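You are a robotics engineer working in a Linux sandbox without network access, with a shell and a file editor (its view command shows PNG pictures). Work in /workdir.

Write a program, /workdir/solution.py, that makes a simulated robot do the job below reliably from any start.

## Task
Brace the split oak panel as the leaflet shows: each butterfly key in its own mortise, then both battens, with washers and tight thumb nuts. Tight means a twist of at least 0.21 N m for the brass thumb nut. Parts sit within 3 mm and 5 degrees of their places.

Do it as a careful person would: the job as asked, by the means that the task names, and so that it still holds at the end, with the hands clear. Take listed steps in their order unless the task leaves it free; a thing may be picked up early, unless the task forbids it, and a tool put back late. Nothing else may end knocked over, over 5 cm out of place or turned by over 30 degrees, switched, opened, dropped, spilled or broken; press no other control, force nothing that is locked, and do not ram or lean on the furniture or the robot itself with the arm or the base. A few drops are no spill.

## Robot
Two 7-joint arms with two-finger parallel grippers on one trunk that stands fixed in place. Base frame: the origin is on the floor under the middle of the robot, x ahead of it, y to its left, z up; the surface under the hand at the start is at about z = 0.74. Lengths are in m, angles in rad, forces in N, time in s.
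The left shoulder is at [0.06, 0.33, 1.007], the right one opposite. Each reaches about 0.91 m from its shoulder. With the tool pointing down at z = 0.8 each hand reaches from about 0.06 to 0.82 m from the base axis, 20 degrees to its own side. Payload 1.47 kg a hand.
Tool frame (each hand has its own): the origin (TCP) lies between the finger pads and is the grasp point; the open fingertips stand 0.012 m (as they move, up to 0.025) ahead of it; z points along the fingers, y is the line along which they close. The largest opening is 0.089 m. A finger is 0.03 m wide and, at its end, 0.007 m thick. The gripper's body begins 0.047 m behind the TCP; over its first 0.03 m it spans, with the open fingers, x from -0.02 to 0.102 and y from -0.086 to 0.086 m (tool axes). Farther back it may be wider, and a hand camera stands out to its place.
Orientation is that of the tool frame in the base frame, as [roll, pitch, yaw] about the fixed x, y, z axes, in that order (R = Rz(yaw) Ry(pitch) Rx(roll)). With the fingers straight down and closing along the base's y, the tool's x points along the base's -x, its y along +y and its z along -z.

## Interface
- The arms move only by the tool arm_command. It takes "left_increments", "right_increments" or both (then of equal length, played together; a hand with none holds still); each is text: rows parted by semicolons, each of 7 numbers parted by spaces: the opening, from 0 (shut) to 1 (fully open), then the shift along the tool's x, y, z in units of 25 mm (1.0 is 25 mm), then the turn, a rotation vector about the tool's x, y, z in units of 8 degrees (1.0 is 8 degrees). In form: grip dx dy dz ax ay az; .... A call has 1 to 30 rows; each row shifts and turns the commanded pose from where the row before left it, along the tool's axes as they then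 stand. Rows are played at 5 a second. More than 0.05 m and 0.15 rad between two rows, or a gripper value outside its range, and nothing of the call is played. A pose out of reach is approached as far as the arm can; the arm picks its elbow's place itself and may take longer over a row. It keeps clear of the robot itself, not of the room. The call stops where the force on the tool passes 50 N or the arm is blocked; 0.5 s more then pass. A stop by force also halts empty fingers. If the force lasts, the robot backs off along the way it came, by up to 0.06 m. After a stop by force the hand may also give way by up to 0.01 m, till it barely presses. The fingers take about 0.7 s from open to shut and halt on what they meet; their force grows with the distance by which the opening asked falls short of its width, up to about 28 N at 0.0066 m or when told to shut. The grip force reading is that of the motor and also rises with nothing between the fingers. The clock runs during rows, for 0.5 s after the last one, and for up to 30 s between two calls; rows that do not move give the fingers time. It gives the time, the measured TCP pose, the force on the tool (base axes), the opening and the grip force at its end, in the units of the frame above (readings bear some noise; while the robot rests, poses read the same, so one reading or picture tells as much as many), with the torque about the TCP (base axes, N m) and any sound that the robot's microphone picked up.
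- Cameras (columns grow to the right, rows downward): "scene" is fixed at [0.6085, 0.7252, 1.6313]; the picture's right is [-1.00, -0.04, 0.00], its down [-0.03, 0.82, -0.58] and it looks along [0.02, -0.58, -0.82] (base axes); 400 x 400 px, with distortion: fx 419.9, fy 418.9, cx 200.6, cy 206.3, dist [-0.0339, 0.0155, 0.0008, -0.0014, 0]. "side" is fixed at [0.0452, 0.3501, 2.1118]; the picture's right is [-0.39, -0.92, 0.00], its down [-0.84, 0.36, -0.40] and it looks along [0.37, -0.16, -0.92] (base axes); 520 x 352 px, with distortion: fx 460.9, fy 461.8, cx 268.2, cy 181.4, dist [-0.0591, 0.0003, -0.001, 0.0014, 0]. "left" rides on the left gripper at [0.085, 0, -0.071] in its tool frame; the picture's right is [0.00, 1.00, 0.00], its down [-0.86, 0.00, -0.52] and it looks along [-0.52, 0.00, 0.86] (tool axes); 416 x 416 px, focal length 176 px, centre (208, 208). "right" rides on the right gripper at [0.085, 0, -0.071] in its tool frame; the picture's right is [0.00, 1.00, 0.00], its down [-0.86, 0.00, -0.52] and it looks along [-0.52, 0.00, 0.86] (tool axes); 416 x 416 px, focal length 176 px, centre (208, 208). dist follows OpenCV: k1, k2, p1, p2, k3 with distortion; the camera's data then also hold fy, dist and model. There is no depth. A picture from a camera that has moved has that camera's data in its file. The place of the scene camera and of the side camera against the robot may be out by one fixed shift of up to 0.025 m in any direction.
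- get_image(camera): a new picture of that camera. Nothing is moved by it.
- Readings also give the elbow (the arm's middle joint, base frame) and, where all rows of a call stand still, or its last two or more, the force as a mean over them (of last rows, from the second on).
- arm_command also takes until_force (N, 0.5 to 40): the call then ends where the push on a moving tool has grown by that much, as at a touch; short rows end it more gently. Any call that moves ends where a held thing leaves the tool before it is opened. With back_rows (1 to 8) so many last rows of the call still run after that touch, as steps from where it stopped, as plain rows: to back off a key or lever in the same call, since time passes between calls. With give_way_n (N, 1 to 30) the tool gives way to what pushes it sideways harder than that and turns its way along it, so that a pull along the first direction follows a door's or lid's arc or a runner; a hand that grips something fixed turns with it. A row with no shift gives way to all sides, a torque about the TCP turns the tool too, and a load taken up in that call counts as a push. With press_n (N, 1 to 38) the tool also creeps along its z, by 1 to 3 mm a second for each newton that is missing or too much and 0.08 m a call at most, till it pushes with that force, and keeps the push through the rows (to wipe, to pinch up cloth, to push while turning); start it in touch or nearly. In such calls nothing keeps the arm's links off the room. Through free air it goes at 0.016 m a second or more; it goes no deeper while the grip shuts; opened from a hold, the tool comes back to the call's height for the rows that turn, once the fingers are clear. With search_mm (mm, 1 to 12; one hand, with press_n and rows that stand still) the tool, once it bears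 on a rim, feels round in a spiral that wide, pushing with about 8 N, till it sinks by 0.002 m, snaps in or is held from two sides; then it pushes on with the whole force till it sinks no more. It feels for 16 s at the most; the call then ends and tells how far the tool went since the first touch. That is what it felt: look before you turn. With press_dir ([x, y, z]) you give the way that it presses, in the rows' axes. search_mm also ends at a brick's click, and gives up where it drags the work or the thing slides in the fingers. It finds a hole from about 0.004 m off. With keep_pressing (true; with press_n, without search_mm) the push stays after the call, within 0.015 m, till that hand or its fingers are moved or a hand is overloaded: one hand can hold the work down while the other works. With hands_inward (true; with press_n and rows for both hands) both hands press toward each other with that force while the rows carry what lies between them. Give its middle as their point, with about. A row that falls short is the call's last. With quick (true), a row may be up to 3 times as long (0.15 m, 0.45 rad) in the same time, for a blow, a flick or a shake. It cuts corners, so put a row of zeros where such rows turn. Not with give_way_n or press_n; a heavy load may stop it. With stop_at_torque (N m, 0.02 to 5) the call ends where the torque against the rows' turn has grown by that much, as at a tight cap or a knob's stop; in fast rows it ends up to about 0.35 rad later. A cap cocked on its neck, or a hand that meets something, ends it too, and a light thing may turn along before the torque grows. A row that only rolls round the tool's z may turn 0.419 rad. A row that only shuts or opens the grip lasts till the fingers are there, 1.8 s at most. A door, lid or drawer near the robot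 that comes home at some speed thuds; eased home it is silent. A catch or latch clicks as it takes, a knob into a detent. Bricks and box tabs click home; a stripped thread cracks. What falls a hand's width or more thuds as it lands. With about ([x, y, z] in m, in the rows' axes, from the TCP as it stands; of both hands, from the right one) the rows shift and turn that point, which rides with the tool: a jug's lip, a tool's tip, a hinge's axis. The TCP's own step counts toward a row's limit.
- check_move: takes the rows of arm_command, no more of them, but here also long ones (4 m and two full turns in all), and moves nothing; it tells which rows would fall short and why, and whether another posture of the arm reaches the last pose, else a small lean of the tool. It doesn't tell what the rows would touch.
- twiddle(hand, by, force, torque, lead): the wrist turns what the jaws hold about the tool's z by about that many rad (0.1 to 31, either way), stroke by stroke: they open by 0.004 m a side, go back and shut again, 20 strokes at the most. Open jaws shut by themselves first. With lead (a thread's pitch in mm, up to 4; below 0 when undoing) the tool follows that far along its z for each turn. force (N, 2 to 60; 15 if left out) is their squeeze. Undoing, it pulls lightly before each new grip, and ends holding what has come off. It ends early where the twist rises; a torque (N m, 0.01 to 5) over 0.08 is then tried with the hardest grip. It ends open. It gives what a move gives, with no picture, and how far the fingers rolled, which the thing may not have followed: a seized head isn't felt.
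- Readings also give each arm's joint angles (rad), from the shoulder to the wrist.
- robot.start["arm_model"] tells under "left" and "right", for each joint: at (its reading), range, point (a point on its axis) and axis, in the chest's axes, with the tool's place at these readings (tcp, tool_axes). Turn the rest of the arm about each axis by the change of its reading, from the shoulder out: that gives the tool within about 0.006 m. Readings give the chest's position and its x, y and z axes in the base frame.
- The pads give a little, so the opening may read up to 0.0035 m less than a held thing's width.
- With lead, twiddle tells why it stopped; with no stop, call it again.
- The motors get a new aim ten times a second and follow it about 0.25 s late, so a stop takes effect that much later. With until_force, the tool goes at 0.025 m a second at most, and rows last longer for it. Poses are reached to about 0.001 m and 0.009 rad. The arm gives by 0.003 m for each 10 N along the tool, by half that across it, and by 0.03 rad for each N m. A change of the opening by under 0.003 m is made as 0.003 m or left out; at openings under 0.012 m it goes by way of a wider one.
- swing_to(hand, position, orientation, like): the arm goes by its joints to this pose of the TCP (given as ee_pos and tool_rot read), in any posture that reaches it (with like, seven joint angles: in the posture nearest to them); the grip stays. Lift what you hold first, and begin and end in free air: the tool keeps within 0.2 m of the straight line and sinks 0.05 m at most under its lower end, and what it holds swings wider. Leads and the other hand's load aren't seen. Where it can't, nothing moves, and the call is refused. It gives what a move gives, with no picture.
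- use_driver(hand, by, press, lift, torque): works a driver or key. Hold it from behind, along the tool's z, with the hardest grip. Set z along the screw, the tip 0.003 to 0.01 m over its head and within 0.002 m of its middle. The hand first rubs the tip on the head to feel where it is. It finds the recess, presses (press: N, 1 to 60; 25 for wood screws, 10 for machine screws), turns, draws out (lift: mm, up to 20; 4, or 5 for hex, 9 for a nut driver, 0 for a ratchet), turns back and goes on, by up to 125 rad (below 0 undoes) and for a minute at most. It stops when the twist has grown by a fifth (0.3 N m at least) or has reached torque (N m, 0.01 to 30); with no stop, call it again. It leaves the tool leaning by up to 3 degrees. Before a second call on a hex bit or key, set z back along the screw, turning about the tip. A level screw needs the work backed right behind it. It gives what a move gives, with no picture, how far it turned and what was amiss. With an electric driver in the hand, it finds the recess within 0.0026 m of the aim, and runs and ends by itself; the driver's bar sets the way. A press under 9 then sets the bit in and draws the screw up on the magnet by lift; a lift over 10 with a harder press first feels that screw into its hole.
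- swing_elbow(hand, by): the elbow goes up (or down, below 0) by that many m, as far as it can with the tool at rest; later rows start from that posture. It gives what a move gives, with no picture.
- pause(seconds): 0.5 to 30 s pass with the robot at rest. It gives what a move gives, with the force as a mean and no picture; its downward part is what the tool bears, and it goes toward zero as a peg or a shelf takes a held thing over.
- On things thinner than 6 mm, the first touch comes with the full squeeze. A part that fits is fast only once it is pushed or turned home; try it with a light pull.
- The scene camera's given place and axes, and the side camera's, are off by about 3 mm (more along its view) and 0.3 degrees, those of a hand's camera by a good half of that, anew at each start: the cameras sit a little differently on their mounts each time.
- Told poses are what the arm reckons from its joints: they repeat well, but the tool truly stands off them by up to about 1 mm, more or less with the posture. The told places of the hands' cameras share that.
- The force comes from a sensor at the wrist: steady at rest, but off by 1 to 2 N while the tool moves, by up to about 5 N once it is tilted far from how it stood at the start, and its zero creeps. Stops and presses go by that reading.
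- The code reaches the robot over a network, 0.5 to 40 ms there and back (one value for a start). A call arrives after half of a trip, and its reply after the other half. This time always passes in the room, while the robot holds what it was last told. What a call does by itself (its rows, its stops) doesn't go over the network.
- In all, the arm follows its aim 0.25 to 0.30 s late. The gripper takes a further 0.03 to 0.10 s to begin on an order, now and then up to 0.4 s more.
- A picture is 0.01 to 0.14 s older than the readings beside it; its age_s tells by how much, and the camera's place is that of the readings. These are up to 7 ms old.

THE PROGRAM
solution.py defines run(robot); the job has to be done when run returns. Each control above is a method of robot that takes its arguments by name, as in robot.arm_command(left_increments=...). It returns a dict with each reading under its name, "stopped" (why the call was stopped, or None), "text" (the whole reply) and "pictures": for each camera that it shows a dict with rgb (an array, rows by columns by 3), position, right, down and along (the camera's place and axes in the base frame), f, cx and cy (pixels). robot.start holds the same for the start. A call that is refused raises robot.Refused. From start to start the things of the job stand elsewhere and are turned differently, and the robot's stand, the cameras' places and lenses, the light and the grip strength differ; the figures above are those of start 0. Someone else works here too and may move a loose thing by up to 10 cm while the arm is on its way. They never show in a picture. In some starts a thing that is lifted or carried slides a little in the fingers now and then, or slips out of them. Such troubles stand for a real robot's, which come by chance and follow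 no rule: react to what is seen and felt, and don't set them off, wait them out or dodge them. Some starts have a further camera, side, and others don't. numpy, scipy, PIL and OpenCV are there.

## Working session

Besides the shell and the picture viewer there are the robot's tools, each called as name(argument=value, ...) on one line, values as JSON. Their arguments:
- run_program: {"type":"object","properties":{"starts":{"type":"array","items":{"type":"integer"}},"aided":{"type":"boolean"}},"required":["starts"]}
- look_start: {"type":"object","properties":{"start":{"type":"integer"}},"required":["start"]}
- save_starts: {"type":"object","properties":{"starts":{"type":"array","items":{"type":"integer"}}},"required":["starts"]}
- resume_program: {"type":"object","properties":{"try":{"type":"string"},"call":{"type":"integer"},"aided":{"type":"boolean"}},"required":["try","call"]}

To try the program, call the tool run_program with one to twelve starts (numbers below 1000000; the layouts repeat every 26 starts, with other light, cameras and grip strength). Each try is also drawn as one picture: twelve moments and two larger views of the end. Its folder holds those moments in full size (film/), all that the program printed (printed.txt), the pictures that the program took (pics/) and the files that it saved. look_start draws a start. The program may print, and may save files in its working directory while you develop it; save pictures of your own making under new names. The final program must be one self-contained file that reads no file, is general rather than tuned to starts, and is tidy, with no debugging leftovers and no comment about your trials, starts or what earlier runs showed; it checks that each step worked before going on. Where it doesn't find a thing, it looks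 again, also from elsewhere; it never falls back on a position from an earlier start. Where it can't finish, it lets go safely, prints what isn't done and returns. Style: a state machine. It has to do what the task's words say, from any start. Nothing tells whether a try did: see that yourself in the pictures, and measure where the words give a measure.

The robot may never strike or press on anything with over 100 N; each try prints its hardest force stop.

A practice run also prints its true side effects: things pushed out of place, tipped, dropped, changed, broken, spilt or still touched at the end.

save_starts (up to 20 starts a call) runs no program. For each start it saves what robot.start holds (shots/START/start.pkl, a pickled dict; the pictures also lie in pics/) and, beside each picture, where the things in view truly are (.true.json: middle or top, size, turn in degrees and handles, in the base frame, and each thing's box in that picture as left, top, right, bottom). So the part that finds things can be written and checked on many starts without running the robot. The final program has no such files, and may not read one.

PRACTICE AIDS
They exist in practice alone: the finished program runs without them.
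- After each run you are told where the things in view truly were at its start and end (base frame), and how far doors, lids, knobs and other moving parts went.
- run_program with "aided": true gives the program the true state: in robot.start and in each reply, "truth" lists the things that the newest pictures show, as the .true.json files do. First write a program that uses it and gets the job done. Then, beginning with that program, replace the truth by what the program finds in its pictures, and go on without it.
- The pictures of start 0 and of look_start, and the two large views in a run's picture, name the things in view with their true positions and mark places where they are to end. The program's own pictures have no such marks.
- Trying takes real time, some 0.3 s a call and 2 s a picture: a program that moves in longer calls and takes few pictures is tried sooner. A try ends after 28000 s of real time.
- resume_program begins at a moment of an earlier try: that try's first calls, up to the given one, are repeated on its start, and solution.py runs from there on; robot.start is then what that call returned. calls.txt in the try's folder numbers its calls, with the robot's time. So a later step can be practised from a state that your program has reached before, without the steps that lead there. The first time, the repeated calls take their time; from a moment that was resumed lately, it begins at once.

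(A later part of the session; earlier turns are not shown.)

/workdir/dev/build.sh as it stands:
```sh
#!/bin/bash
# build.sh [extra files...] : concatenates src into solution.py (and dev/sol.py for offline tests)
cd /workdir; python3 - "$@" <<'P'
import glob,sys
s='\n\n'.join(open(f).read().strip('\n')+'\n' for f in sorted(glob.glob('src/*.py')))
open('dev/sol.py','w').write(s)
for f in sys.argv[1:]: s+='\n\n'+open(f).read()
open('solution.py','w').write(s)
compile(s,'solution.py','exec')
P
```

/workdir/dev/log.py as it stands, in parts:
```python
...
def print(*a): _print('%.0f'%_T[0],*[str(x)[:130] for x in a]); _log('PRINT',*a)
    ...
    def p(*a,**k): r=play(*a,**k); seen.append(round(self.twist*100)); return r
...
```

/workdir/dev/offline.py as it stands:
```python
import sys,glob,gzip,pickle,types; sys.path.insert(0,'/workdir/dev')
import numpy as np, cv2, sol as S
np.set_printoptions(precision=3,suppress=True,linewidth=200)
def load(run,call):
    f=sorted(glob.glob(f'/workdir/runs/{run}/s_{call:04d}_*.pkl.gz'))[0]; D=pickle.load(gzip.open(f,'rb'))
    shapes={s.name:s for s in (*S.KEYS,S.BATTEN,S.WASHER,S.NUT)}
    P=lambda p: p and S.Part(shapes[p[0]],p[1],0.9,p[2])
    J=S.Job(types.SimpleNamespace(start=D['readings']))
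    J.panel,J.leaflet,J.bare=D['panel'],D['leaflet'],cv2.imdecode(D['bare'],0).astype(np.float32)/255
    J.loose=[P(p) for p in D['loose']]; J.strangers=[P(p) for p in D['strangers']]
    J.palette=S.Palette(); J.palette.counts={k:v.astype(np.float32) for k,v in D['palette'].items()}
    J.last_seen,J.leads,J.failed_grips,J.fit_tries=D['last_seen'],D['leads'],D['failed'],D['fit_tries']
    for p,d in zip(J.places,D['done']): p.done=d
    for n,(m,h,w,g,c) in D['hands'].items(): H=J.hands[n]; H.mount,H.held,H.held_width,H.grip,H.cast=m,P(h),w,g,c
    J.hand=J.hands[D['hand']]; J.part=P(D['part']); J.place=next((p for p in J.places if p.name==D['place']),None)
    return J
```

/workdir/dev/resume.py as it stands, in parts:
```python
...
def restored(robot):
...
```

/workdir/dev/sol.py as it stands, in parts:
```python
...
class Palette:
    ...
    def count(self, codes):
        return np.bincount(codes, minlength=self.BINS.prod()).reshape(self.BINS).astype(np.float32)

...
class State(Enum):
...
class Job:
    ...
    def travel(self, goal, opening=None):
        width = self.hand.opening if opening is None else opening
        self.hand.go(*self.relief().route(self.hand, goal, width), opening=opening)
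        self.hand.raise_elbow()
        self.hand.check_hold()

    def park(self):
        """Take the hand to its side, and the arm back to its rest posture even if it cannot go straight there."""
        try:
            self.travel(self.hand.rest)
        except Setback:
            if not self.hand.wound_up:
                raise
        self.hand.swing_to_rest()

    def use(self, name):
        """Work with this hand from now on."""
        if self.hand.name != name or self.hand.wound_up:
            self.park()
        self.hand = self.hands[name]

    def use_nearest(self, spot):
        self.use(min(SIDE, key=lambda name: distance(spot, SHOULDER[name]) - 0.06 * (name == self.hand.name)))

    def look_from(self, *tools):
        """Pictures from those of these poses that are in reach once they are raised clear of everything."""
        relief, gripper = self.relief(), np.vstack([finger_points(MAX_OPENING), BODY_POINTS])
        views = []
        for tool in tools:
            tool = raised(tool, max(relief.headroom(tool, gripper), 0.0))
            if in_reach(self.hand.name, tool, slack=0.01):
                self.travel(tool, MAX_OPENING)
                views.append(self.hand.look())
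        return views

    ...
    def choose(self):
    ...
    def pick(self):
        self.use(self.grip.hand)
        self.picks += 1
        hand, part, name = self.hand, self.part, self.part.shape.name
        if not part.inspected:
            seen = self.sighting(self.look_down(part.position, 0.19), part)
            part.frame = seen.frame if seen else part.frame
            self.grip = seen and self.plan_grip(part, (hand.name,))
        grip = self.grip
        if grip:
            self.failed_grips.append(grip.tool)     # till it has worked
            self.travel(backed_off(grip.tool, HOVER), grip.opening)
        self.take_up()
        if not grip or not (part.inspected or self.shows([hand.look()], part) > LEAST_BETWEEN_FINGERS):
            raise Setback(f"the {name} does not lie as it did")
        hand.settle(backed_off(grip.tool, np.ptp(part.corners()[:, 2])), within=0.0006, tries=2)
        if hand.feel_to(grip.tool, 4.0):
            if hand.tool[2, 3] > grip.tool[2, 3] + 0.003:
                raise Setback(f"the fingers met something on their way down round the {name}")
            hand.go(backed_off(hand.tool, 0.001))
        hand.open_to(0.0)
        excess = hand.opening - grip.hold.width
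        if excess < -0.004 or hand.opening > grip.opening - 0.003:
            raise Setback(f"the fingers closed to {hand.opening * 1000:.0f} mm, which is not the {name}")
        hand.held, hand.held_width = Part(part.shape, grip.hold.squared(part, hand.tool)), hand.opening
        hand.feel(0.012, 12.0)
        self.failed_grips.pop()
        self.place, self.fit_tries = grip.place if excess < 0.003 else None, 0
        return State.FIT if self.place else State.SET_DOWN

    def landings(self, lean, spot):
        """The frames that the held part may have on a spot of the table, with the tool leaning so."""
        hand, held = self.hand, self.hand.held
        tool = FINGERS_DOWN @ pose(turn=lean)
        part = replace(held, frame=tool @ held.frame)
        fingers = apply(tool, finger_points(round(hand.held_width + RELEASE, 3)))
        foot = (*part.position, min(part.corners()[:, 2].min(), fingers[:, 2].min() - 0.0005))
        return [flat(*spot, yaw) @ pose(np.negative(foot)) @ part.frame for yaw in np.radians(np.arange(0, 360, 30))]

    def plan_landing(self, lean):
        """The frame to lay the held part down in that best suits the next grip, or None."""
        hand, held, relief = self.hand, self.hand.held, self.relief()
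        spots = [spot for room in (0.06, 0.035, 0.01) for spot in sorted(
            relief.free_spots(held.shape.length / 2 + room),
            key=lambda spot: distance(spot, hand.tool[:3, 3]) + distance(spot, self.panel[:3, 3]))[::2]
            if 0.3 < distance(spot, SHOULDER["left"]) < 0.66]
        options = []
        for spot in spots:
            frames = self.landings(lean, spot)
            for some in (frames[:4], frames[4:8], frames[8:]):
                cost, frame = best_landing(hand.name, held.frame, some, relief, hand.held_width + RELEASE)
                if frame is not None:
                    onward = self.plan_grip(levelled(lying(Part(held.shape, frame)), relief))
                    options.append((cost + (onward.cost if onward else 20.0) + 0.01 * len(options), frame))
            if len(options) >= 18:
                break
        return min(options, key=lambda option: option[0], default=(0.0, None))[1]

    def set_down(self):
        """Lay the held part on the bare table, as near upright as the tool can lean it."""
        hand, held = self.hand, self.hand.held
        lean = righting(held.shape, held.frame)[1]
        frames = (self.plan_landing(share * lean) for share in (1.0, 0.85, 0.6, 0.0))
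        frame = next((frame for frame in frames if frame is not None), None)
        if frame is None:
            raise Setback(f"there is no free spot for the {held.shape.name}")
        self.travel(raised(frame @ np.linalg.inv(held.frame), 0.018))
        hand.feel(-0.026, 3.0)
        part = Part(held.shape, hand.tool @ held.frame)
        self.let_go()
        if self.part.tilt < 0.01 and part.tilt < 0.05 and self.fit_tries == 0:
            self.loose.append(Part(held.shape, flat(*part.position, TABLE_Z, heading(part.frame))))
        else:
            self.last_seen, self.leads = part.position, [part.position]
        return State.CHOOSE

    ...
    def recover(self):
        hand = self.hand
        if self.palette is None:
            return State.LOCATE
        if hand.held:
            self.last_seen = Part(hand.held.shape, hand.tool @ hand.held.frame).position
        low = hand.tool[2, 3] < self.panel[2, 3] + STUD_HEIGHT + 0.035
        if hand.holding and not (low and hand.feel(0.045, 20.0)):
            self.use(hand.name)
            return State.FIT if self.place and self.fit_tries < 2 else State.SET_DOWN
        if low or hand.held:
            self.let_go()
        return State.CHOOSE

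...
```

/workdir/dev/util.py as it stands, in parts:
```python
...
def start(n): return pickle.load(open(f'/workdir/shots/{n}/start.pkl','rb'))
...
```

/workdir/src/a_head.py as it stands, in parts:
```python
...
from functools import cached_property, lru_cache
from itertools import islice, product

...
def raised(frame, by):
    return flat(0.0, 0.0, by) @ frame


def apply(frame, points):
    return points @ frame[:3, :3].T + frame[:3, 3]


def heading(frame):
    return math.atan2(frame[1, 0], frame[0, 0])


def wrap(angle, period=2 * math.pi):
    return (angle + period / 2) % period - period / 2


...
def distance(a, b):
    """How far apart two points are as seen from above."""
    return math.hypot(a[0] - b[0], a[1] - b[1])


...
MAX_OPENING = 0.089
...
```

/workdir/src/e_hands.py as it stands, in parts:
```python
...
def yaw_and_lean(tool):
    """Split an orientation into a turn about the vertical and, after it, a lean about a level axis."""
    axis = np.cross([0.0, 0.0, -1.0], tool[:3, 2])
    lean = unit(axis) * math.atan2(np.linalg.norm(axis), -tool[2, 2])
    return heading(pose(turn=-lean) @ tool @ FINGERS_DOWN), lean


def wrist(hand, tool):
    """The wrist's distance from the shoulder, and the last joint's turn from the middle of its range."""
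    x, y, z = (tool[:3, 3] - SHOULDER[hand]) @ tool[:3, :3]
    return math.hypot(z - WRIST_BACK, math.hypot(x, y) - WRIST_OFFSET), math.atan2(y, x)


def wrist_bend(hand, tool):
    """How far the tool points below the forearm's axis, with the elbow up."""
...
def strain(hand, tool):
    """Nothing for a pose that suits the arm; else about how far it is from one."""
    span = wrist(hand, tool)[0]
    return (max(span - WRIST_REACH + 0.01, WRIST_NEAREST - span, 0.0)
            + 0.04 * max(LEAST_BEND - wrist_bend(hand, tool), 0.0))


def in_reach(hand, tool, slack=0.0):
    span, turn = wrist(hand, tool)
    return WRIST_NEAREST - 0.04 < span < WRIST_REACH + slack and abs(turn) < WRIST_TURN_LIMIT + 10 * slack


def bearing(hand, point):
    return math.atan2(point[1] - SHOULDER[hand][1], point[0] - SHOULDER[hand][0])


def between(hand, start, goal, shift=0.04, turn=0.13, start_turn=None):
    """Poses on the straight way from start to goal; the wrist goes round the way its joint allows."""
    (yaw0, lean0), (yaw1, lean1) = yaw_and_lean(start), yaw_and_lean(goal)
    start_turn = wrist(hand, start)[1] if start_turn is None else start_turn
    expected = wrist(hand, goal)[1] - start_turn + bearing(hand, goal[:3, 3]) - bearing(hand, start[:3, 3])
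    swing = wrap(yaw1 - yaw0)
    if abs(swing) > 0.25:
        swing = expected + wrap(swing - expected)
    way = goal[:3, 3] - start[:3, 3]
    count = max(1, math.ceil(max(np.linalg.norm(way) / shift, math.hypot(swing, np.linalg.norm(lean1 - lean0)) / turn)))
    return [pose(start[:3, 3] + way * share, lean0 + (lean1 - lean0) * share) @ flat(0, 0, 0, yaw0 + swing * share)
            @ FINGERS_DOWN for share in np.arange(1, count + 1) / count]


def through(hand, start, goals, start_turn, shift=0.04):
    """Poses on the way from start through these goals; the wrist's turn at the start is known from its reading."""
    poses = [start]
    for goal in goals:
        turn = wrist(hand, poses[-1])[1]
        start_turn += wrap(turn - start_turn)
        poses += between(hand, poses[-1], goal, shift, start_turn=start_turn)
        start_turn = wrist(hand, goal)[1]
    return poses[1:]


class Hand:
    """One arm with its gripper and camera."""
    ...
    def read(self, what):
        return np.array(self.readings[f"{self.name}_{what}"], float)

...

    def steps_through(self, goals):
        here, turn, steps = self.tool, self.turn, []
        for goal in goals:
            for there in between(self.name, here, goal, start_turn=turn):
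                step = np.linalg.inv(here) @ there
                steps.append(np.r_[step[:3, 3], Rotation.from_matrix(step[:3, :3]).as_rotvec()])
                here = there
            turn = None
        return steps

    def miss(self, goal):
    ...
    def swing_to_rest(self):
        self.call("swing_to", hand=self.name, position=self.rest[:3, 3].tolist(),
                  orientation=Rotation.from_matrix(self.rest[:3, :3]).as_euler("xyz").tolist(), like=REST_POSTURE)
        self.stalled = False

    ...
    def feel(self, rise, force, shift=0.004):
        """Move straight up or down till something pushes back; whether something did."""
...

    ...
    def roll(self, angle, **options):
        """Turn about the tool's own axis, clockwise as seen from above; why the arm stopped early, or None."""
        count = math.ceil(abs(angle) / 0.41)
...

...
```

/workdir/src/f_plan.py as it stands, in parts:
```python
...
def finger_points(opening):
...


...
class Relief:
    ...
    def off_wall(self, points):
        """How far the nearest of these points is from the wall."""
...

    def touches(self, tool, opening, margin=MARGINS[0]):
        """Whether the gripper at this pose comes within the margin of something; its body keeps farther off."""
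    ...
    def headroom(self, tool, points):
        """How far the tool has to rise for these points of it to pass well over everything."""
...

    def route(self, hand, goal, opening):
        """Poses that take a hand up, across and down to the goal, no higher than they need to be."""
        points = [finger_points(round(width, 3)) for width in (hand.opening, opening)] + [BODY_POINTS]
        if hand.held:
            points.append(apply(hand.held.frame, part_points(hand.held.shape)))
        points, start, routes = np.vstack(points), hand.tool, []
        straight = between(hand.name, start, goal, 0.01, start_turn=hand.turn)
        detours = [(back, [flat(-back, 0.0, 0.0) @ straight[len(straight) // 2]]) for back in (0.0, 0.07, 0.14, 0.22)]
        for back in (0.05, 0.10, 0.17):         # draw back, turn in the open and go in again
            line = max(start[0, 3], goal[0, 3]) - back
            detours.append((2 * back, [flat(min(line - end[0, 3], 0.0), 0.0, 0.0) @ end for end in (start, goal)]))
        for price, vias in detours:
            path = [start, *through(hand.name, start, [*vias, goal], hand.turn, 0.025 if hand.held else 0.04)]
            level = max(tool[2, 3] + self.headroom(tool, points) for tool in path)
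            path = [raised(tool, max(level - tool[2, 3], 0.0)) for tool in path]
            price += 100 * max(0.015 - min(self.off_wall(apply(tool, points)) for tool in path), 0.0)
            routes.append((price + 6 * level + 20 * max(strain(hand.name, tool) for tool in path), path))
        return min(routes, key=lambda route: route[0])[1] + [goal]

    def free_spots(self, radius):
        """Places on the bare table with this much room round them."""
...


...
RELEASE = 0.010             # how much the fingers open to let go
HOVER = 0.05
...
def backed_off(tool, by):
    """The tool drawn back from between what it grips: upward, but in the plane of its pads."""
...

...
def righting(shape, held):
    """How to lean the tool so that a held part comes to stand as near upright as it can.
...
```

```bash
cd /workdir && python3 - <<'P'
import re
def sub(f,a,b):
    s=open(f).read(); assert s.count(a)==1,(f,a,s.count(a)); open(f,'w').write(s.replace(a,b))
e='src/e_hands.py'
sub(e,'''def between(hand, start, goal, shift=0.04, turn=0.13, start_turn=None):
    """Poses on the straight way from start to goal; the wrist goes round the way its joint allows."""
    (yaw0, lean0), (yaw1, lean1) = yaw_and_lean(start), yaw_and_lean(goal)
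    start_turn = wrist(hand, start)[1] if start_turn is None else start_turn
    expected = wrist(hand, goal)[1] - start_turn + bearing(hand, goal[:3, 3]) - bearing(hand, start[:3, 3])
''','''def between(hand, start, goal, turn, shift):
    """Poses on the straight way from start to goal; the wrist, turned so far at first, goes the way that it can."""
    (yaw0, lean0), (yaw1, lean1) = yaw_and_lean(start), yaw_and_lean(goal)
    expected = wrist(hand, goal)[1] - turn + bearing(hand, goal[:3, 3]) - bearing(hand, start[:3, 3])
''')
sub(e,"math.hypot(swing, np.linalg.norm(lean1 - lean0)) / turn)))","math.hypot(swing, np.linalg.norm(lean1 - lean0)) / 0.13)))")
sub(e,'''def through(hand, start, goals, start_turn, shift=0.04):
    """Poses on the way from start through these goals; the wrist's turn at the start is known from its reading."""
    poses = [start]
    for goal in goals:
        turn = wrist(hand, poses[-1])[1]
        start_turn += wrap(turn - start_turn)
        poses += between(hand, poses[-1], goal, shift, start_turn=start_turn)
        start_turn = wrist(hand, goal)[1]
    return poses[1:]


''','')
sub(e,'''    def steps_through(self, goals):
        here, turn, steps = self.tool, self.turn, []
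        for goal in goals:
            for there in between(self.name, here, goal, start_turn=turn):
                step = np.linalg.inv(here) @ there
                steps.append(np.r_[step[:3, 3], Rotation.from_matrix(step[:3, :3]).as_rotvec()])
                here = there
            turn = None
        return steps
''','''    def way_through(self, goals, shift=0.04):
        """The tool's pose, and those on its way from there through these goals."""
        tools, turn = [self.tool], self.turn
        for goal in goals:
            for tool in between(self.name, tools[-1], goal, turn, shift):
                turn += wrap(wrist(self.name, tool)[1] - turn)
                tools.append(tool)
        return tools

    def steps_through(self, goals):
        steps = [np.linalg.inv(here) @ there for here, there in pairwise(self.way_through(goals))]
        return [np.r_[step[:3, 3], Rotation.from_matrix(step[:3, :3]).as_rotvec()] for step in steps]
''')
sub('src/a_head.py','from itertools import islice, product','from itertools import islice, pairwise, product')
f='src/f_plan.py'
sub(f,"straight = between(hand.name, start, goal, 0.01, start_turn=hand.turn)","straight = hand.way_through([goal], 0.01)")
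sub(f,"path = [start, *through(hand.name, start, [*vias, goal], hand.turn, 0.025 if hand.held else 0.04)]","path = hand.way_through([*vias, goal], 0.025 if hand.held else 0.04)")
g='src/g_job.py'
sub(g,'''            if not self.hand.wound_up:
                raise
        self.hand.swing_to_rest()
''','''            if not self.hand.wound_up:
                raise
            self.hand.feel(0.08, 12.0, shift=0.02)
        self.hand.swing_to_rest()
''')
sub(g,'''    def use_nearest(self, spot):''','''    def approach(self, goal, opening):
        """Travel with an empty hand; an arm that is or gets wound up sets out afresh from its rest posture."""
        for _ in range(2):
            self.use(self.hand.name)
            self.travel(goal, opening)
            if not self.hand.wound_up:
                break

    def use_nearest(self, spot):''')
sub(g,'''            if in_reach(self.hand.name, tool, slack=0.01):
                self.travel(tool, MAX_OPENING)
''','''            if in_reach(self.hand.name, tool, slack=0.01) and relief.off_wall(apply(tool, gripper)) > 0.02:
                self.use(self.hand.name)
                self.travel(tool, MAX_OPENING)
''')
sub(g,"            self.travel(backed_off(grip.tool, HOVER), grip.opening)","            self.approach(backed_off(grip.tool, HOVER), grip.opening)")
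sub(g,'''            self.use(hand.name)
            return State.FIT if self.place and self.fit_tries < 2 else State.SET_DOWN''','''            return State.FIT if self.place and self.fit_tries < 2 and not hand.stalled else State.SET_DOWN''')
sub(g,'''    def landings(self, lean, spot):
        """The frames that the held part may have on a spot of the table, with the tool leaning so."""''','''    def landings(self, lean, spot, yaws):
        """The frames that the held part has on a spot of the table, with the tool leaning and turned so."""''')
sub(g,"@ part.frame for yaw in np.radians(np.arange(0, 360, 30))]","@ part.frame for yaw in yaws]")
sub(g,"frames = self.landings(lean, spot)","frames = self.landings(lean, spot, np.radians(np.arange(0, 360, 30)))")
sub(g,'''    def set_down(self):
        """Lay the held part on the bare table, as near upright as the tool can lean it."""
        hand, held = self.hand, self.hand.held
        lean = righting(held.shape, held.frame)[1]
        frames = (self.plan_landing(share * lean) for share in (1.0, 0.85, 0.6, 0.0))
        frame = next''','''    def plain_landings(self):
        """Frames to lay the held part down in without turning the tool, the nearest first."""
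        hand, held, relief = self.hand, self.hand.held, self.relief()
        spots = relief.free_spots(held.shape.length / 2 + 0.02)
        for spot in sorted(spots, key=lambda spot: distance(spot, hand.tool[:3, 3])):
            frame, = self.landings(np.zeros(3), spot, [yaw_and_lean(hand.tool)[0]])
            tool = frame @ np.linalg.inv(held.frame)
            if not (strain(hand.name, raised(tool, 0.1)) or relief.touches(tool, hand.held_width + RELEASE, 0.008)):
                yield frame

    def set_down(self):
        """Lay the held part on the bare table, as near upright as the tool can lean it."""
        hand, held = self.hand, self.hand.held
        if hand.stalled:            # the arm cannot swing to its rest posture while it holds something
            hand.feel(0.08, 12.0, shift=0.02)
            hand.roll(hand.turn)
            frames = self.plain_landings()
        else:
            lean = righting(held.shape, held.frame)[1]
            frames = (self.plan_landing(share * lean) for share in (1.0, 0.85, 0.6, 0.0))
        frame = next''')
P
python3 --version; grep -n "between(\|through(" src/*.py dev/*.py | grep -v "^dev/sol.py\|^dev/_resume" | cut -c1-160; dev/build.sh; awk 'length>120' solution.py; python3 -m pyflakes solution.py 2>/dev/null; grep -nE "MISS|SWING|PRINT|PICK|FIT|RECOVER|grip " runs/021_start113/log.txt | sed -n 14,34p | cut -c1-300
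```

```text
Python 3.13.15
src/a_head.py:104:def angle_between(a, b):
src/d_parts.py:16:        return angle_between(self.frame[:3, 2], UP)
src/e_hands.py:57:def between(hand, start, goal, turn, shift):
src/e_hands.py:134:    def way_through(self, goals, shift=0.04):
src/e_hands.py:138:            for tool in between(self.name, tools[-1], goal, turn, shift):
src/e_hands.py:143:    def steps_through(self, goals):
src/e_hands.py:144:        steps = [np.linalg.inv(here) @ there for here, there in pairwise(self.way_through(goals))]
src/e_hands.py:155:        stopped = self.play(self.steps_through(goals) + [np.zeros(6)])
src/e_hands.py:158:                stopped = self.play(self.steps_through(goals[-1:]) + [np.zeros(6)])
src/f_plan.py:100:        straight = hand.way_through([goal], 0.01)
src/f_plan.py:106:            path = hand.way_through([*vias, goal], 0.025 if hand.held else 0.04)
src/f_plan.py:200:        axis, angle = unit(np.cross(up, -UP) + [0.0, 1e-9, 0.0]), angle_between(up, -UP)
src/f_search.py:171:    return turned_about_middle(part, unit(np.cross(top, UP)) * angle_between(top, UP))
dev/x_drop.py:3:    h=J.hand; steps=h.steps_through(J.relief().route(h,goal,h.opening))
dev/x_inject.py:11:    steps=h.steps_through(J.relief().route(h,goal,h.opening))
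dev/x_rows.py:3:    for step in hand.steps_through(goals):
dev/x_unflip.py:11:        h.play(h.steps_through([T])+[np.zeros(6)]); h.call('swing_elbow',hand=h.name,by=.3); _log('  moved',h.tool[:3,3]*1000,'miss %.3f %.2f
65: 121.3 #76     SWING r swing_to [-0.45, -0.4, -0.13, 2.19, -0.05, 1.34, -0.56] -> [-0.54, -0.39, -0.06, 2.19, -0.02, 1.33, -0.59] tool moved [1.1 1.  1.2] None 0.9s
66: 125.9 #78     SWING l swing_elbow [0.03, -0.45, 0.56, 2.84, 0.42, 0.58, -0.3] -> [0.2, -0.42, 0.37, 2.85, 0.27, 0.55, -0.18] tool moved [-0.2 -0.3  0.1] None 1.0s
75: 134.6 #86   grip small key [402.7 132.1 751. ] tilt 0 yaw 51 sc 0.85 l w42 t0.00 r0.00 skew0.00 u0 d2.0 o18 c0.07 small key
76: 134.6 #86 FIT left small key
93: 149.8 #99 PICK left 
102: 162.5 #107   grip large key [551.7 465.1 751. ] tilt 0 yaw 177 sc 0.74 l w64 t0.00 r0.00 skew0.00 u0 d2.0 o18 c0.08 large key
103: 162.5 #107 FIT left large key
119: 183.1 #123 PICK left 
122: 187.6 #125 PRINT pick: the medium key does not lie as it did
123: 187.6 #125 RECOVER left 
133: 198.8 #133     SWING l swing_elbow [-0.34, 0.84, 0.34, 1.34, -0.48, 0.42, -1.92] -> [-0.17, 0.81, 0.1, 1.36, -0.15, 0.38, -2.12] tool moved [-1.   0.3 -0. ] None 1.1s
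136: 207.5 #138     SWING l swing_elbow [0.2, 0.85, -0.4, 1.33, 0.57, 0.45, 0.41] -> [0.13, 0.83, -0.3, 1.34, 0.43, 0.42, 0.49] tool moved [-0.1 -0.2 -0. ] None 0.9s
138: 212.6 #141     SWING l swing_elbow [0.26, 0.97, -0.48, 1.31, 0.8, 0.41, 1.72] -> [0.01, 0.89, -0.13, 1.36, 0.24, 0.3, 2.04] tool moved [-0.  -0.1 -0.1] None 1.3s
142: 212.6 #142 PICK left 
143: 217.6 #144   MISS left at [ 831.9  401.2 1145.5] goal [877.8 411.9 820.9] miss 0.328 1.95 span 0.623 turn 0.31 [-0.06, 0.86, -0.1, 0.5, 0.09, 1.19, 2.11] | 
144: 217.6 #144   grip medium key [880.7 412.8 751. ] tilt 0 yaw 123 sc 0.51 l w53 t0.60 r-0.00 skew0.25 u-7 d6.7 o22 c2.94 STAGE
145: 217.6 #144 PRINT pick: the left hand did not get where it was sent (out of reach)
146: 217.6 #144 RECOVER left 
148: 217.6 #144 PICK left 
149: 220.0 #146   MISS left at [ 831.5  400.  1150.1] goal [877.8 411.9 820.9] miss 0.333 1.95 span 0.623 turn 0.31 [-0.07, 0.91, -0.1, 0.4, 0.09, 1.24, 2.12] | 
150: 220.0 #146   grip medium key [880.7 412.8 751. ] tilt 0 yaw 123 sc 0.51 l w53 t0.60 r-0.00 skew0.25 u-7 d6.7 o22 c3.94 STAGE
```

```bash
cd /workdir && cat > dev/t_route.py <<'P'
from offline import *
import time
J=load('021_start113',142); print(J.loose and [(p.shape.name,p.position) for p in J.loose][:20]); print('wall',J.relief().wall[:3,3],S.heading(J.relief().wall))
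st=J.choose(); g=J.grip; print(st,g.hand,g.cost,g.tool[:3,3],S.yaw_and_lean(g.tool))
R=J.relief(); t=time.time(); P=R.route(J.hand,S.backed_off(g.tool,S.HOVER),g.opening); print(time.time()-t)
pts=np.vstack([S.finger_points(0.089),S.BODY_POINTS])
for T in P: print(T[:3,3],'span %.3f turn %.2f'%S.wrist('left',T),'bend %.2f'%S.wrist_bend('left',T),'wall %.3f'%R.off_wall(S.apply(T,pts)),'head %.3f'%R.headroom(T,pts))
P
cd dev && python3 t_route.py
```

```text
[('thumb nut', array([0.392, 0.   ])), ('washer', array([ 0.578, -0.162])), ('washer', array([0.718, 0.376])), ('washer', array([0.706, 0.17 ])), ('batten', array([0.342, 0.313])), ('washer', array([0.706, 0.108])), ('thumb nut', array([0.61 , 0.352])), ('thumb nut', array([0.48 , 0.476])), ('thumb nut', array([0.718, 0.232])), ('batten', array([ 0.588, -0.086])), ('medium key', array([0.881, 0.413]))]
wall [0.965 0.108 0.74 ] 0.017453292519943295
State.PICK left 2.774795560053552 [0.879 0.412 0.768] (-2.8231556615243467, array([ 0.188, -0.57 ,  0.   ]))
0.03852128982543945
[0.834 0.4   0.978] span 0.589 turn 2.20 bend 0.58 wall 0.079 head -0.182
[0.836 0.401 0.978] span 0.592 turn 2.08 bend 0.59 wall 0.074 head -0.180
[0.839 0.402 0.978] span 0.596 turn 1.96 bend 0.60 wall 0.070 head -0.182
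[0.842 0.403 0.978] span 0.599 turn 1.84 bend 0.61 wall 0.066 head -0.177
[0.845 0.403 0.978] span 0.602 turn 1.72 bend 0.62 wall 0.063 head -0.180
[0.848 0.404 0.978] span 0.605 turn 1.60 bend 0.63 wall 0.061 head -0.168
[0.851 0.405 0.978] span 0.608 turn 1.48 bend 0.64 wall 0.059 head -0.122
[0.854 0.406 0.978] span 0.611 turn 1.36 bend 0.66 wall 0.055 head -0.113
[0.856 0.406 0.978] span 0.614 turn 1.24 bend 0.67 wall 0.052 head -0.111
[0.859 0.407 0.978] span 0.617 turn 1.11 bend 0.68 wall 0.049 head -0.112
[0.862 0.408 0.978] span 0.620 turn 0.99 bend 0.70 wall 0.046 head -0.117
[0.865 0.409 0.978] span 0.623 turn 0.87 bend 0.71 wall 0.045 head -0.025
[0.868 0.409 0.978] span 0.626 turn 0.75 bend 0.72 wall 0.039 head -0.017
[0.871 0.41  0.978] span 0.629 turn 0.63 bend 0.74 wall 0.029 head -0.012
[0.874 0.411 0.978] span 0.632 turn 0.51 bend 0.76 wall 0.021 head -0.009
[0.877 0.412 0.978] span 0.635 turn 0.39 bend 0.78 wall 0.014 head -0.005
[0.879 0.412 0.978] span 0.638 turn 0.27 bend 0.80 wall 0.008 head -0.000
[0.879 0.412 0.818] span 0.625 turn 0.31 bend 0.47 wall 0.008 head 0.159
```

```bash
cd /workdir && cat > dev/x_stop.py <<'P'
# dev only: finishes after the next part is in its place
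_check=Job.check
def _last_check(J):
    _check(J); return State.FINISH
Job.check=_last_check
P
cat > dev/x_stalled.py <<'P'
def run(robot):
    J,s=restored(robot); J.hand.stalled=True; J.run(s)
P
python3 dev/resume.py 021_start106 144 recover dev/x_stop.py dev/x_stalled.py
```

```text
/workdir/runs/021_start106/s_0144_recover.pkl.gz
```

resume_program(try="021_start106", call=144, aided=true)

```text
start 106: the program ran to its end; ended at 348 s after 48 calls; force stops 0; side effects: none; picture: runs/025_start106/film.png
truly, at the start (base frame, m): small butterfly key middle [0.644, -0.117, 0.751], turned -114.0 degrees; large butterfly key middle [0.603, 0.437, 0.751], turned 97.0 degrees; medium butterfly key middle [0.375, 0.35, 0.751], turned 51.0 degrees; extra large butterfly key middle [0.513, -0.173, 0.751], turned -109.0 degrees; pale batten middle [0.566, 0.37, 0.749], turned -87.0 degrees; pale batten middle [0.714, 0.149, 0.749], turned 15.0 degrees; thick white washer middle [0.404, 0.081, 0.744], turned 173.0 degrees; thick white washer middle [0.424, 0.463, 0.744], turned -80.0 degrees; thick white washer middle [0.741, -0.181, 0.744], turned -46.0 degrees; thick white washer middle [0.702, -0.1, 0.744], turned -36.0 degrees; brass thumb nut middle [0.701, 0.334, 0.748], turned -85.0 degrees; brass thumb nut middle [0.789, 0.373, 0.748], turned 8.0 degrees; brass thumb nut middle [0.716, -0.022, 0.748], turned 28.0 degrees; brass thumb nut middle [0.502, -0.11, 0.748], turned -70.0 degrees; gilt capital middle [0.444, -0.288, 0.748], turned -90.0 degrees; gilt capital middle [0.384, -0.288, 0.748], turned -90.0 degrees
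truly, at the end (base frame, m): small butterfly key middle [0.564, 0.264, 0.772], turned -90.0 degrees; large butterfly key middle [0.564, 0.154, 0.772], turned -90.0 degrees; medium butterfly key middle [0.564, 0.096, 0.772], turned -90.0 degrees; extra large butterfly key middle [0.564, -0.012, 0.772], turned -90.0 degrees; pale batten middle [0.566, 0.37, 0.749], turned -87.0 degrees; pale batten middle [0.714, 0.149, 0.749], turned 15.0 degrees; thick white washer middle [0.404, 0.081, 0.744], turned 173.0 degrees; thick white washer middle [0.424, 0.463, 0.744], turned -80.0 degrees; thick white washer middle [0.741, -0.181, 0.744], turned -46.0 degrees; thick white washer middle [0.702, -0.1, 0.744], turned -36.0 degrees; brass thumb nut middle [0.701, 0.334, 0.748], turned -85.0 degrees; brass thumb nut middle [0.789, 0.373, 0.748], turned 8.0 degrees; brass thumb nut middle [0.716, -0.022, 0.748], turned 28.0 degrees; brass thumb nut middle [0.502, -0.11, 0.748], turned -70.0 degrees; gilt gable middle [0.349, -0.55, 0.767], turned -90.0 degrees; red column middle [0.414, -0.41, 0.79], turned -90.0 degrees
341 not done: the first batten
341 not done: the second batten
341 not done: the washer on the far stud of the first batten
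341 not done: the washer on the near stud of the first batten
341 not done: the washer on the far stud of the second batten
341 not done: the washer on the near stud of the second batten
341 not done: the thumb nut on the far stud of the first batten
341 not done: the thumb nut on the near stud of the first batten
341 not done: the thumb nut on the far stud of the second batten
341 not done: the thumb nut on the near stud of the second batten
```

```bash
cd /workdir && dev/lg 025_start106 0 400 230 | head -70; python3 dev/resume.py 021_start113 142 choose dev/x_stop.py
```

```text
   0.0 #144 RECOVER left 
   0.0 #144 SET_DOWN left 
 252.3 #145     l arm_com {'until_force': 12.0} pos [513.7 197.7 877.5] w 41.9 F [ 0.2 -0.2  0.4] Tz 0.020 yaw 2.067 j7 -3.06  
 259.2 #148     l arm_com {'until_force': 3.0} pos [399.4 200.4 775.5] w 41.9 F [-0.2  0.1  1.6] Tz 0.010 yaw -1.164 j7 -0.13 STOP stopped in row 7 (left hand): the force on the tool changed by as much 
 260.2 #149     l arm_com {} pos [400.3 200.5 775.5] w 52.1 F [ 0.  -0.2  0.4] Tz 0.010 yaw -1.166 j7 -0.13  
 261.2 #150 CHOOSE left 
 261.2 #150 SEARCH left 
 261.2 #150   leads [[399.0, 200.0]]
 261.2 #150 INSPECT left 
 271.7 #152     SWING l swing_to [-1.66, 0.84, 1.85, 1.75, 2.33, -1.65, -2.91] -> [-0.56, -0.38, -0.04, 2.19, -0.02, 1.34, -0.59] tool moved [ 1.  -0.3  0.7] None 6.1s
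 276.6 #154     SWING l swing_elbow [-0.15, -0.45, 0.54, 2.75, 0.32, 0.8, -0.25] -> [0.05, -0.41, 0.33, 2.76, 0.18, 0.77, -0.14] tool moved [ 0.3 -0.   0.5] None 1.0s
 292.3 #163   found small key [400.4 199.1 751. ] tilt 0 yaw 24 sc 0.60 truth [('keys', 401, 200, 751, -67.0, 0)]
 292.3 #163 CHOOSE left 
 292.3 #163 PICK left 
 301.1 #166   settled [ 0.5 -0.1  0.6] [-0.4  2.  -0.4] goal [400.4 199.1 798. ]
 302.8 #167     l arm_com {'until_force': 4.0} pos [399.6 198.8 774.9] w 60.1 F [ 0.  -0.3  0.5] Tz 0.010 yaw 1.997 j7 -0.77  
 304.4 #168     l arm_com {} pos [399.7 198.7 775. ] w 41.9 F [ 0.  -0.2  0.5] Tz 0.010 yaw 1.997 j7 -0.77  
 305.6 #169     l arm_com {'until_force': 12.0} pos [399.4 199.  787.3] w 41.9 F [ 0.  -0.3 -0.1] Tz 0.000 yaw 1.997 j7 -0.78  
 305.6 #169   grip small key [400.4 199.1 751. ] tilt 0 yaw 24 sc 0.60 l w42 t0.00 r0.00 skew0.00 u0 d2.0 o18 c0.08 small key
 305.6 #169 FIT left small key
 309.2 #171   fit measure_hold [-0.1  0.   0.1 23.1 -1.4  1.3] match 0.84 seen 0.23
 309.2 #171   fit measure_hold [ 0.   2.1  0.2  5.2  0.2 -0. ] match 0.69 seen 0.24
 309.2 #171   fit measure_hold [  0.1   4.3   0.3 -14.2   0.1   0.2] match 0.55 seen 0.24
 310.3 #173   fit measure_panel [ 0.6  1.1  0.4 -0.6 -1.8 -0.6] match 0.97 seen 0.36
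 314.5 #178   settled [0.2 0.2 0.4] [ 0.8 -0.1 -1.4] goal [562.9 264.  807.8]
 315.8 #179     l arm_com {'until_force': 4.0} pos [563.2 263.8 803.1] w 41.9 F [-0.1 -0.2  0.2] Tz 0.000 yaw 1.580 j7 -1.48 STOP stopped in row 4 (left hand): the force on the tool changed by as much 
 331.9 #180     l arm_com {'press_n': 10.0, 'search_mm': 3} pos [563.7 264.4 794.8] w 41.9 F [ 0.2 -0.3  0.8] Tz 0.010 yaw 1.578 j7 -1.46 STOP stopped in row 4 (left hand): it sank and bears again, or is held from ['the left tool 
 333.0 #181     l arm_com {'until_force': 4.0} pos [563.8 264.3 794.8] w 41.9 F [ 0.  -0.3  0.5] Tz 0.010 yaw 1.578 j7 -1.46 STOP stopped in row 1 (left hand): the force on the tool changed by as much 
 334.4 #182     l arm_com {'press_n': 10.0} pos [564.2 264.2 794.7] w 41.9 F [-4.   0.3  9. ] Tz 0.000 yaw 1.578 j7 -1.46  
 335.8 #183     l arm_com {} pos [564.  264.1 794.7] w 52.1 F [-0.1 -0.1  0.4] Tz 0.000 yaw 1.578 j7 -1.46  
 337.8 #185     RETRY go from [563.8 263.9 824.3] to [563.9 264.7 830.7] goal [564.1 264.1 829.7]
 337.8 #185 CHECK left small key
 341.4 #188   shows 0.60 small key [562.7 263.3 771.9] truth [('keys', 564, 264, 772, -90.0, 0)]
 341.4 #188 FINISH left 
 341.4 #188 PRINT not done: the first batten
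 341.4 #188 PRINT not done: the second batten
 341.4 #188 PRINT not done: the washer on the far stud of the first batten
 341.4 #188 PRINT not done: the washer on the near stud of the first batten
 341.4 #188 PRINT not done: the washer on the far stud of the second batten
 341.4 #188 PRINT not done: the washer on the near stud of the second batten
 341.4 #188 PRINT not done: the thumb nut on the far stud of the first batten
 341.4 #188 PRINT not done: the thumb nut on the near stud of the first batten
 341.4 #188 PRINT not done: the thumb nut on the far stud of the second batten
 341.4 #188 PRINT not done: the thumb nut on the near stud of the second batten
 342.3 #189     l arm_com {} pos [489.5 273.2 856.5] w 88.8 F [ 0.  -0.2  0.3] Tz 0.010 yaw 3.010 j7 -0.00  
 347.8 #192     SWING l swing_to [-0.04, -0.44, -0.47, 2.18, -0.2, 1.36, -0.42] -> [-0.56, -0.38, -0.04, 2.19, -0.02, 1.34, -0.59] tool moved [-0.4  0.8  1.1] None 1.3s
/workdir/runs/021_start113/s_0142_choose.pkl.gz
```

resume_program(try="021_start113", call=142, aided=true)

```text
start 113: the program ran to its end; ended at 306 s after 48 calls; force stops 0; side effects: none; picture: runs/026_start113/film.png
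truly, at the start (base frame, m): small butterfly key middle [0.402, 0.132, 0.751], turned 142.0 degrees; large butterfly key middle [0.551, 0.465, 0.751], turned -95.0 degrees; medium butterfly key middle [0.881, 0.413, 0.751], turned 32.0 degrees; extra large butterfly key middle [0.359, -0.122, 0.751], turned 16.0 degrees; pale batten middle [0.341, 0.313, 0.749], turned -67.0 degrees; pale batten middle [0.588, -0.086, 0.749], turned -86.0 degrees; thick white washer middle [0.704, 0.171, 0.744], turned 158.0 degrees; thick white washer middle [0.718, 0.377, 0.744], turned -109.0 degrees; thick white washer middle [0.578, -0.163, 0.744], turned -117.0 degrees; thick white washer middle [0.706, 0.109, 0.744], turned -91.0 degrees; brass thumb nut middle [0.609, 0.354, 0.748], turned 60.0 degrees; brass thumb nut middle [0.479, 0.477, 0.748], turned -83.0 degrees; brass thumb nut middle [0.718, 0.233, 0.748], turned 25.0 degrees; brass thumb nut middle [0.39, -0.001, 0.748], turned -94.0 degrees; gilt capital middle [0.384, -0.288, 0.748], turned -90.0 degrees; gilt capital middle [0.444, -0.288, 0.748], turned -90.0 degrees
truly, at the end (base frame, m): small butterfly key middle [0.564, 0.263, 0.772], turned 90.0 degrees; large butterfly key middle [0.564, 0.153, 0.772], turned 90.0 degrees; medium butterfly key middle [0.564, 0.095, 0.772], turned -90.0 degrees; extra large butterfly key middle [0.564, -0.013, 0.772], turned 90.0 degrees; pale batten middle [0.341, 0.313, 0.749], turned -67.0 degrees; pale batten middle [0.588, -0.086, 0.749], turned -86.0 degrees; thick white washer middle [0.704, 0.171, 0.744], turned 158.0 degrees; thick white washer middle [0.718, 0.377, 0.744], turned -109.0 degrees; thick white washer middle [0.578, -0.163, 0.744], turned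 -117.0 degrees; thick white washer middle [0.706, 0.109, 0.744], turned -91.0 degrees; brass thumb nut middle [0.609, 0.354, 0.748], turned 60.0 degrees; brass thumb nut middle [0.479, 0.477, 0.748], turned -83.0 degrees; brass thumb nut middle [0.718, 0.233, 0.748], turned 25.0 degrees; brass thumb nut middle [0.39, -0.001, 0.748], turned -94.0 degrees; gilt gable middle [0.349, -0.55, 0.767], turned -90.0 degrees; red column middle [0.414, -0.41, 0.79], turned -90.0 degrees
298 not done: the first batten
298 not done: the second batten
298 not done: the washer on the far stud of the first batten
298 not done: the washer on the near stud of the first batten
298 not done: the washer on the far stud of the second batten
298 not done: the washer on the near stud of the second batten
298 not done: the thumb nut on the far stud of the first batten
298 not done: the thumb nut on the near stud of the first batten
298 not done: the thumb nut on the far stud of the second batten
298 not done: the thumb nut on the near stud of the second batten
```

```bash
cd /workdir && dev/lg 026_start113 0 298 200 | grep -v "fit measure" | head -50; cp -r src bak/src_027; dev/build.sh dev/log.py
```

```text
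   0.0 #142 CHOOSE left 
   0.0 #142 PICK left 
 220.9 #145   settled [ 0.1 -0.3  0.4] [ 1.9 -1.  -0.5] goal [879.4 412.4 790.4]
 222.7 #146     l arm_com {'until_force': 4.0} pos [880.3 412.5 768.2] w 74.9 F [ 0.5 -0.7  0.1] Tz 0.070 yaw -2.823 j7 0.48  
 224.2 #147     l arm_com {} pos [879.9 412.4 769.2] w 57.4 F [ 0.5 -1.1  2. ] Tz 0.070 yaw -2.829 j7 0.47  
 225.3 #148     l arm_com {'until_force': 12.0} pos [878.8 412.9 780.7] w 57.4 F [ 0.5 -0.6 -0.4] Tz 0.070 yaw -2.829 j7 0.47  
 225.3 #148   grip medium key [880.7 412.8 751. ] tilt 0 yaw 123 sc 0.90 l w53 t0.60 r-0.00 skew0.25 u-7 d9.7 o22 c2.77 STAGE
 225.3 #148 SET_DOWN left 
 225.3 #148   landing lean [0.0, 0.6, 0.0] medium key [320. 180. 751.] tilt 0 yaw -30 sc 0.00
 236.7 #151     l arm_com {'until_force': 3.0} pos [322.5 178.3 769.5] w 56.6 F [-1.4 -0.1  0.8] Tz 0.090 yaw 1.049 j7 -2.58 STOP stopped in row 7 (left hand): the force on the tool changed by as much
 237.6 #152     l arm_com {} pos [322.5 178.3 769.5] w 66.5 F [-1.5  0.1  1. ] Tz 0.100 yaw 1.049 j7 -2.58  
 238.6 #153 CHOOSE left 
 238.6 #153 PICK left 
 244.8 #155     SWING l swing_to [-1.04, -0.41, 0.35, 2.18, 0.14, 1.35, -0.74] -> [-0.56, -0.38, -0.04, 2.19, -0.02, 1.34, -0.6] tool moved [-1.  -0.3  0.2] None 1.4s
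 250.7 #157     SWING r swing_elbow [0.19, 0.29, 0.88, 2.31, -0.52, 0.42, 0.38] -> [0.46, 0.22, 0.62, 2.32, -0.32, 0.38, 0.23] tool moved [-0.  -0.1 -0.1] None 1.1s
 250.7 #158   sight medium key ('0.82', array([-0.5,  2.5]))
 254.2 #160     SWING r swing_elbow [0.6, 0.59, 0.58, 1.77, -0.39, 0.9, 0.08] -> [0.74, 0.55, 0.41, 1.78, -0.27, 0.87, 0.0] tool moved [ 0.1 -0.1  0.1] None 1.0s
 254.2 #161   shows 0.63 medium key [321.6 179.9 751. ] truth [('keym', 322, 179, 751, -107.0, 0)]
 255.2 #162   settled [-0.2  0.1  0. ] [0.4 2.  0.4] goal [321.6 179.9 796.4]
 256.9 #163     r arm_com {'until_force': 4.0} pos [321.6 179.8 774.2] w 70.7 F [0.1 0.1 0.5] Tz 0.000 yaw -1.870 j7 -0.03  
 258.6 #164     r arm_com {} pos [321.5 179.8 774.4] w 52.8 F [0.1 0.1 0.6] Tz 0.000 yaw -1.870 j7 -0.03  
 259.8 #165     r arm_com {'until_force': 12.0} pos [321.5 179.4 786.1] w 52.8 F [-0.3  0.2  0.2] Tz 0.000 yaw -1.870 j7 -0.02  
 259.8 #165   grip medium key [321.6 179.9 751. ] tilt 0 yaw 163 sc 0.00 r w53 t0.00 r0.00 skew0.00 u0 d2.0 o18 c0.04 medium key
 259.8 #165 FIT right medium key
 264.7 #167     SWING r swing_elbow [0.46, 0.82, 0.37, 1.26, -0.31, 1.12, -0.72] -> [0.6, 0.79, 0.15, 1.26, -0.13, 1.09, -0.81] tool moved [ 0.7 -0.1 -0.9] None 1.1s
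 269.7 #175   settled [ 0.  -0.4 -0.3] [ 2.2  4.1 -0.5] goal [563.7  97.  807.9]
 271.0 #176     r arm_com {'until_force': 4.0} pos [564.   96.  802.8] w 52.8 F [-0.2  0.   0.3] Tz 0.010 yaw -1.575 j7 0.81 STOP stopped in row 4 (right hand): the force on the tool changed by as muc
 288.6 #177     r arm_com {'press_n': 10.0, 'search_mm': 3} pos [563.8  97.2 794. ] w 53.2 F [-6.4 -4.9  8.5] Tz -0.280 yaw -1.555 j7 0.82  ['the right tool went since the first touch: [-0.0001, 0.001
 289.7 #178     r arm_com {'until_force': 4.0} pos [563.8  97.2 794. ] w 53.2 F [-1.4  0.3  0.8] Tz -0.020 yaw -1.555 j7 0.82 STOP stopped in row 1 (right hand): the force on the tool changed by as mu
 291.0 #179     r arm_com {'press_n': 10.0} pos [563.9  97.4 793.9] w 53.2 F [-9.  -4.2 10.5] Tz -0.190 yaw -1.561 j7 0.81  
 292.4 #180     r arm_com {} pos [563.9  97.1 793.9] w 62.7 F [-0.1  0.1  0.4] Tz 0.000 yaw -1.561 j7 0.81  
 294.3 #182     RETRY go from [564.9  96.5 823.2] to [564.2  97.4 829. ] goal [564.1  97.1 828.9]
 294.3 #182 CHECK right medium key
 297.6 #185   shows 0.52 medium key [563.4  96.2 771.9] truth [('keym', 564, 95, 772, -90.0, 0)]
 297.6 #185 FINISH right 
 297.6 #185 PRINT not done: the first batten
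 297.6 #185 PRINT not done: the second batten
 297.6 #185 PRINT not done: the washer on the far stud of the first batten
 297.6 #185 PRINT not done: the washer on the near stud of the first batten
 297.6 #185 PRINT not done: the washer on the far stud of the second batten
 297.6 #185 PRINT not done: the washer on the near stud of the second batten
 297.6 #185 PRINT not done: the thumb nut on the far stud of the first batten
 297.6 #185 PRINT not done: the thumb nut on the near stud of the first batten
 297.6 #185 PRINT not done: the thumb nut on the far stud of the second batten
 297.6 #185 PRINT not done: the thumb nut on the near stud of the second batten
```

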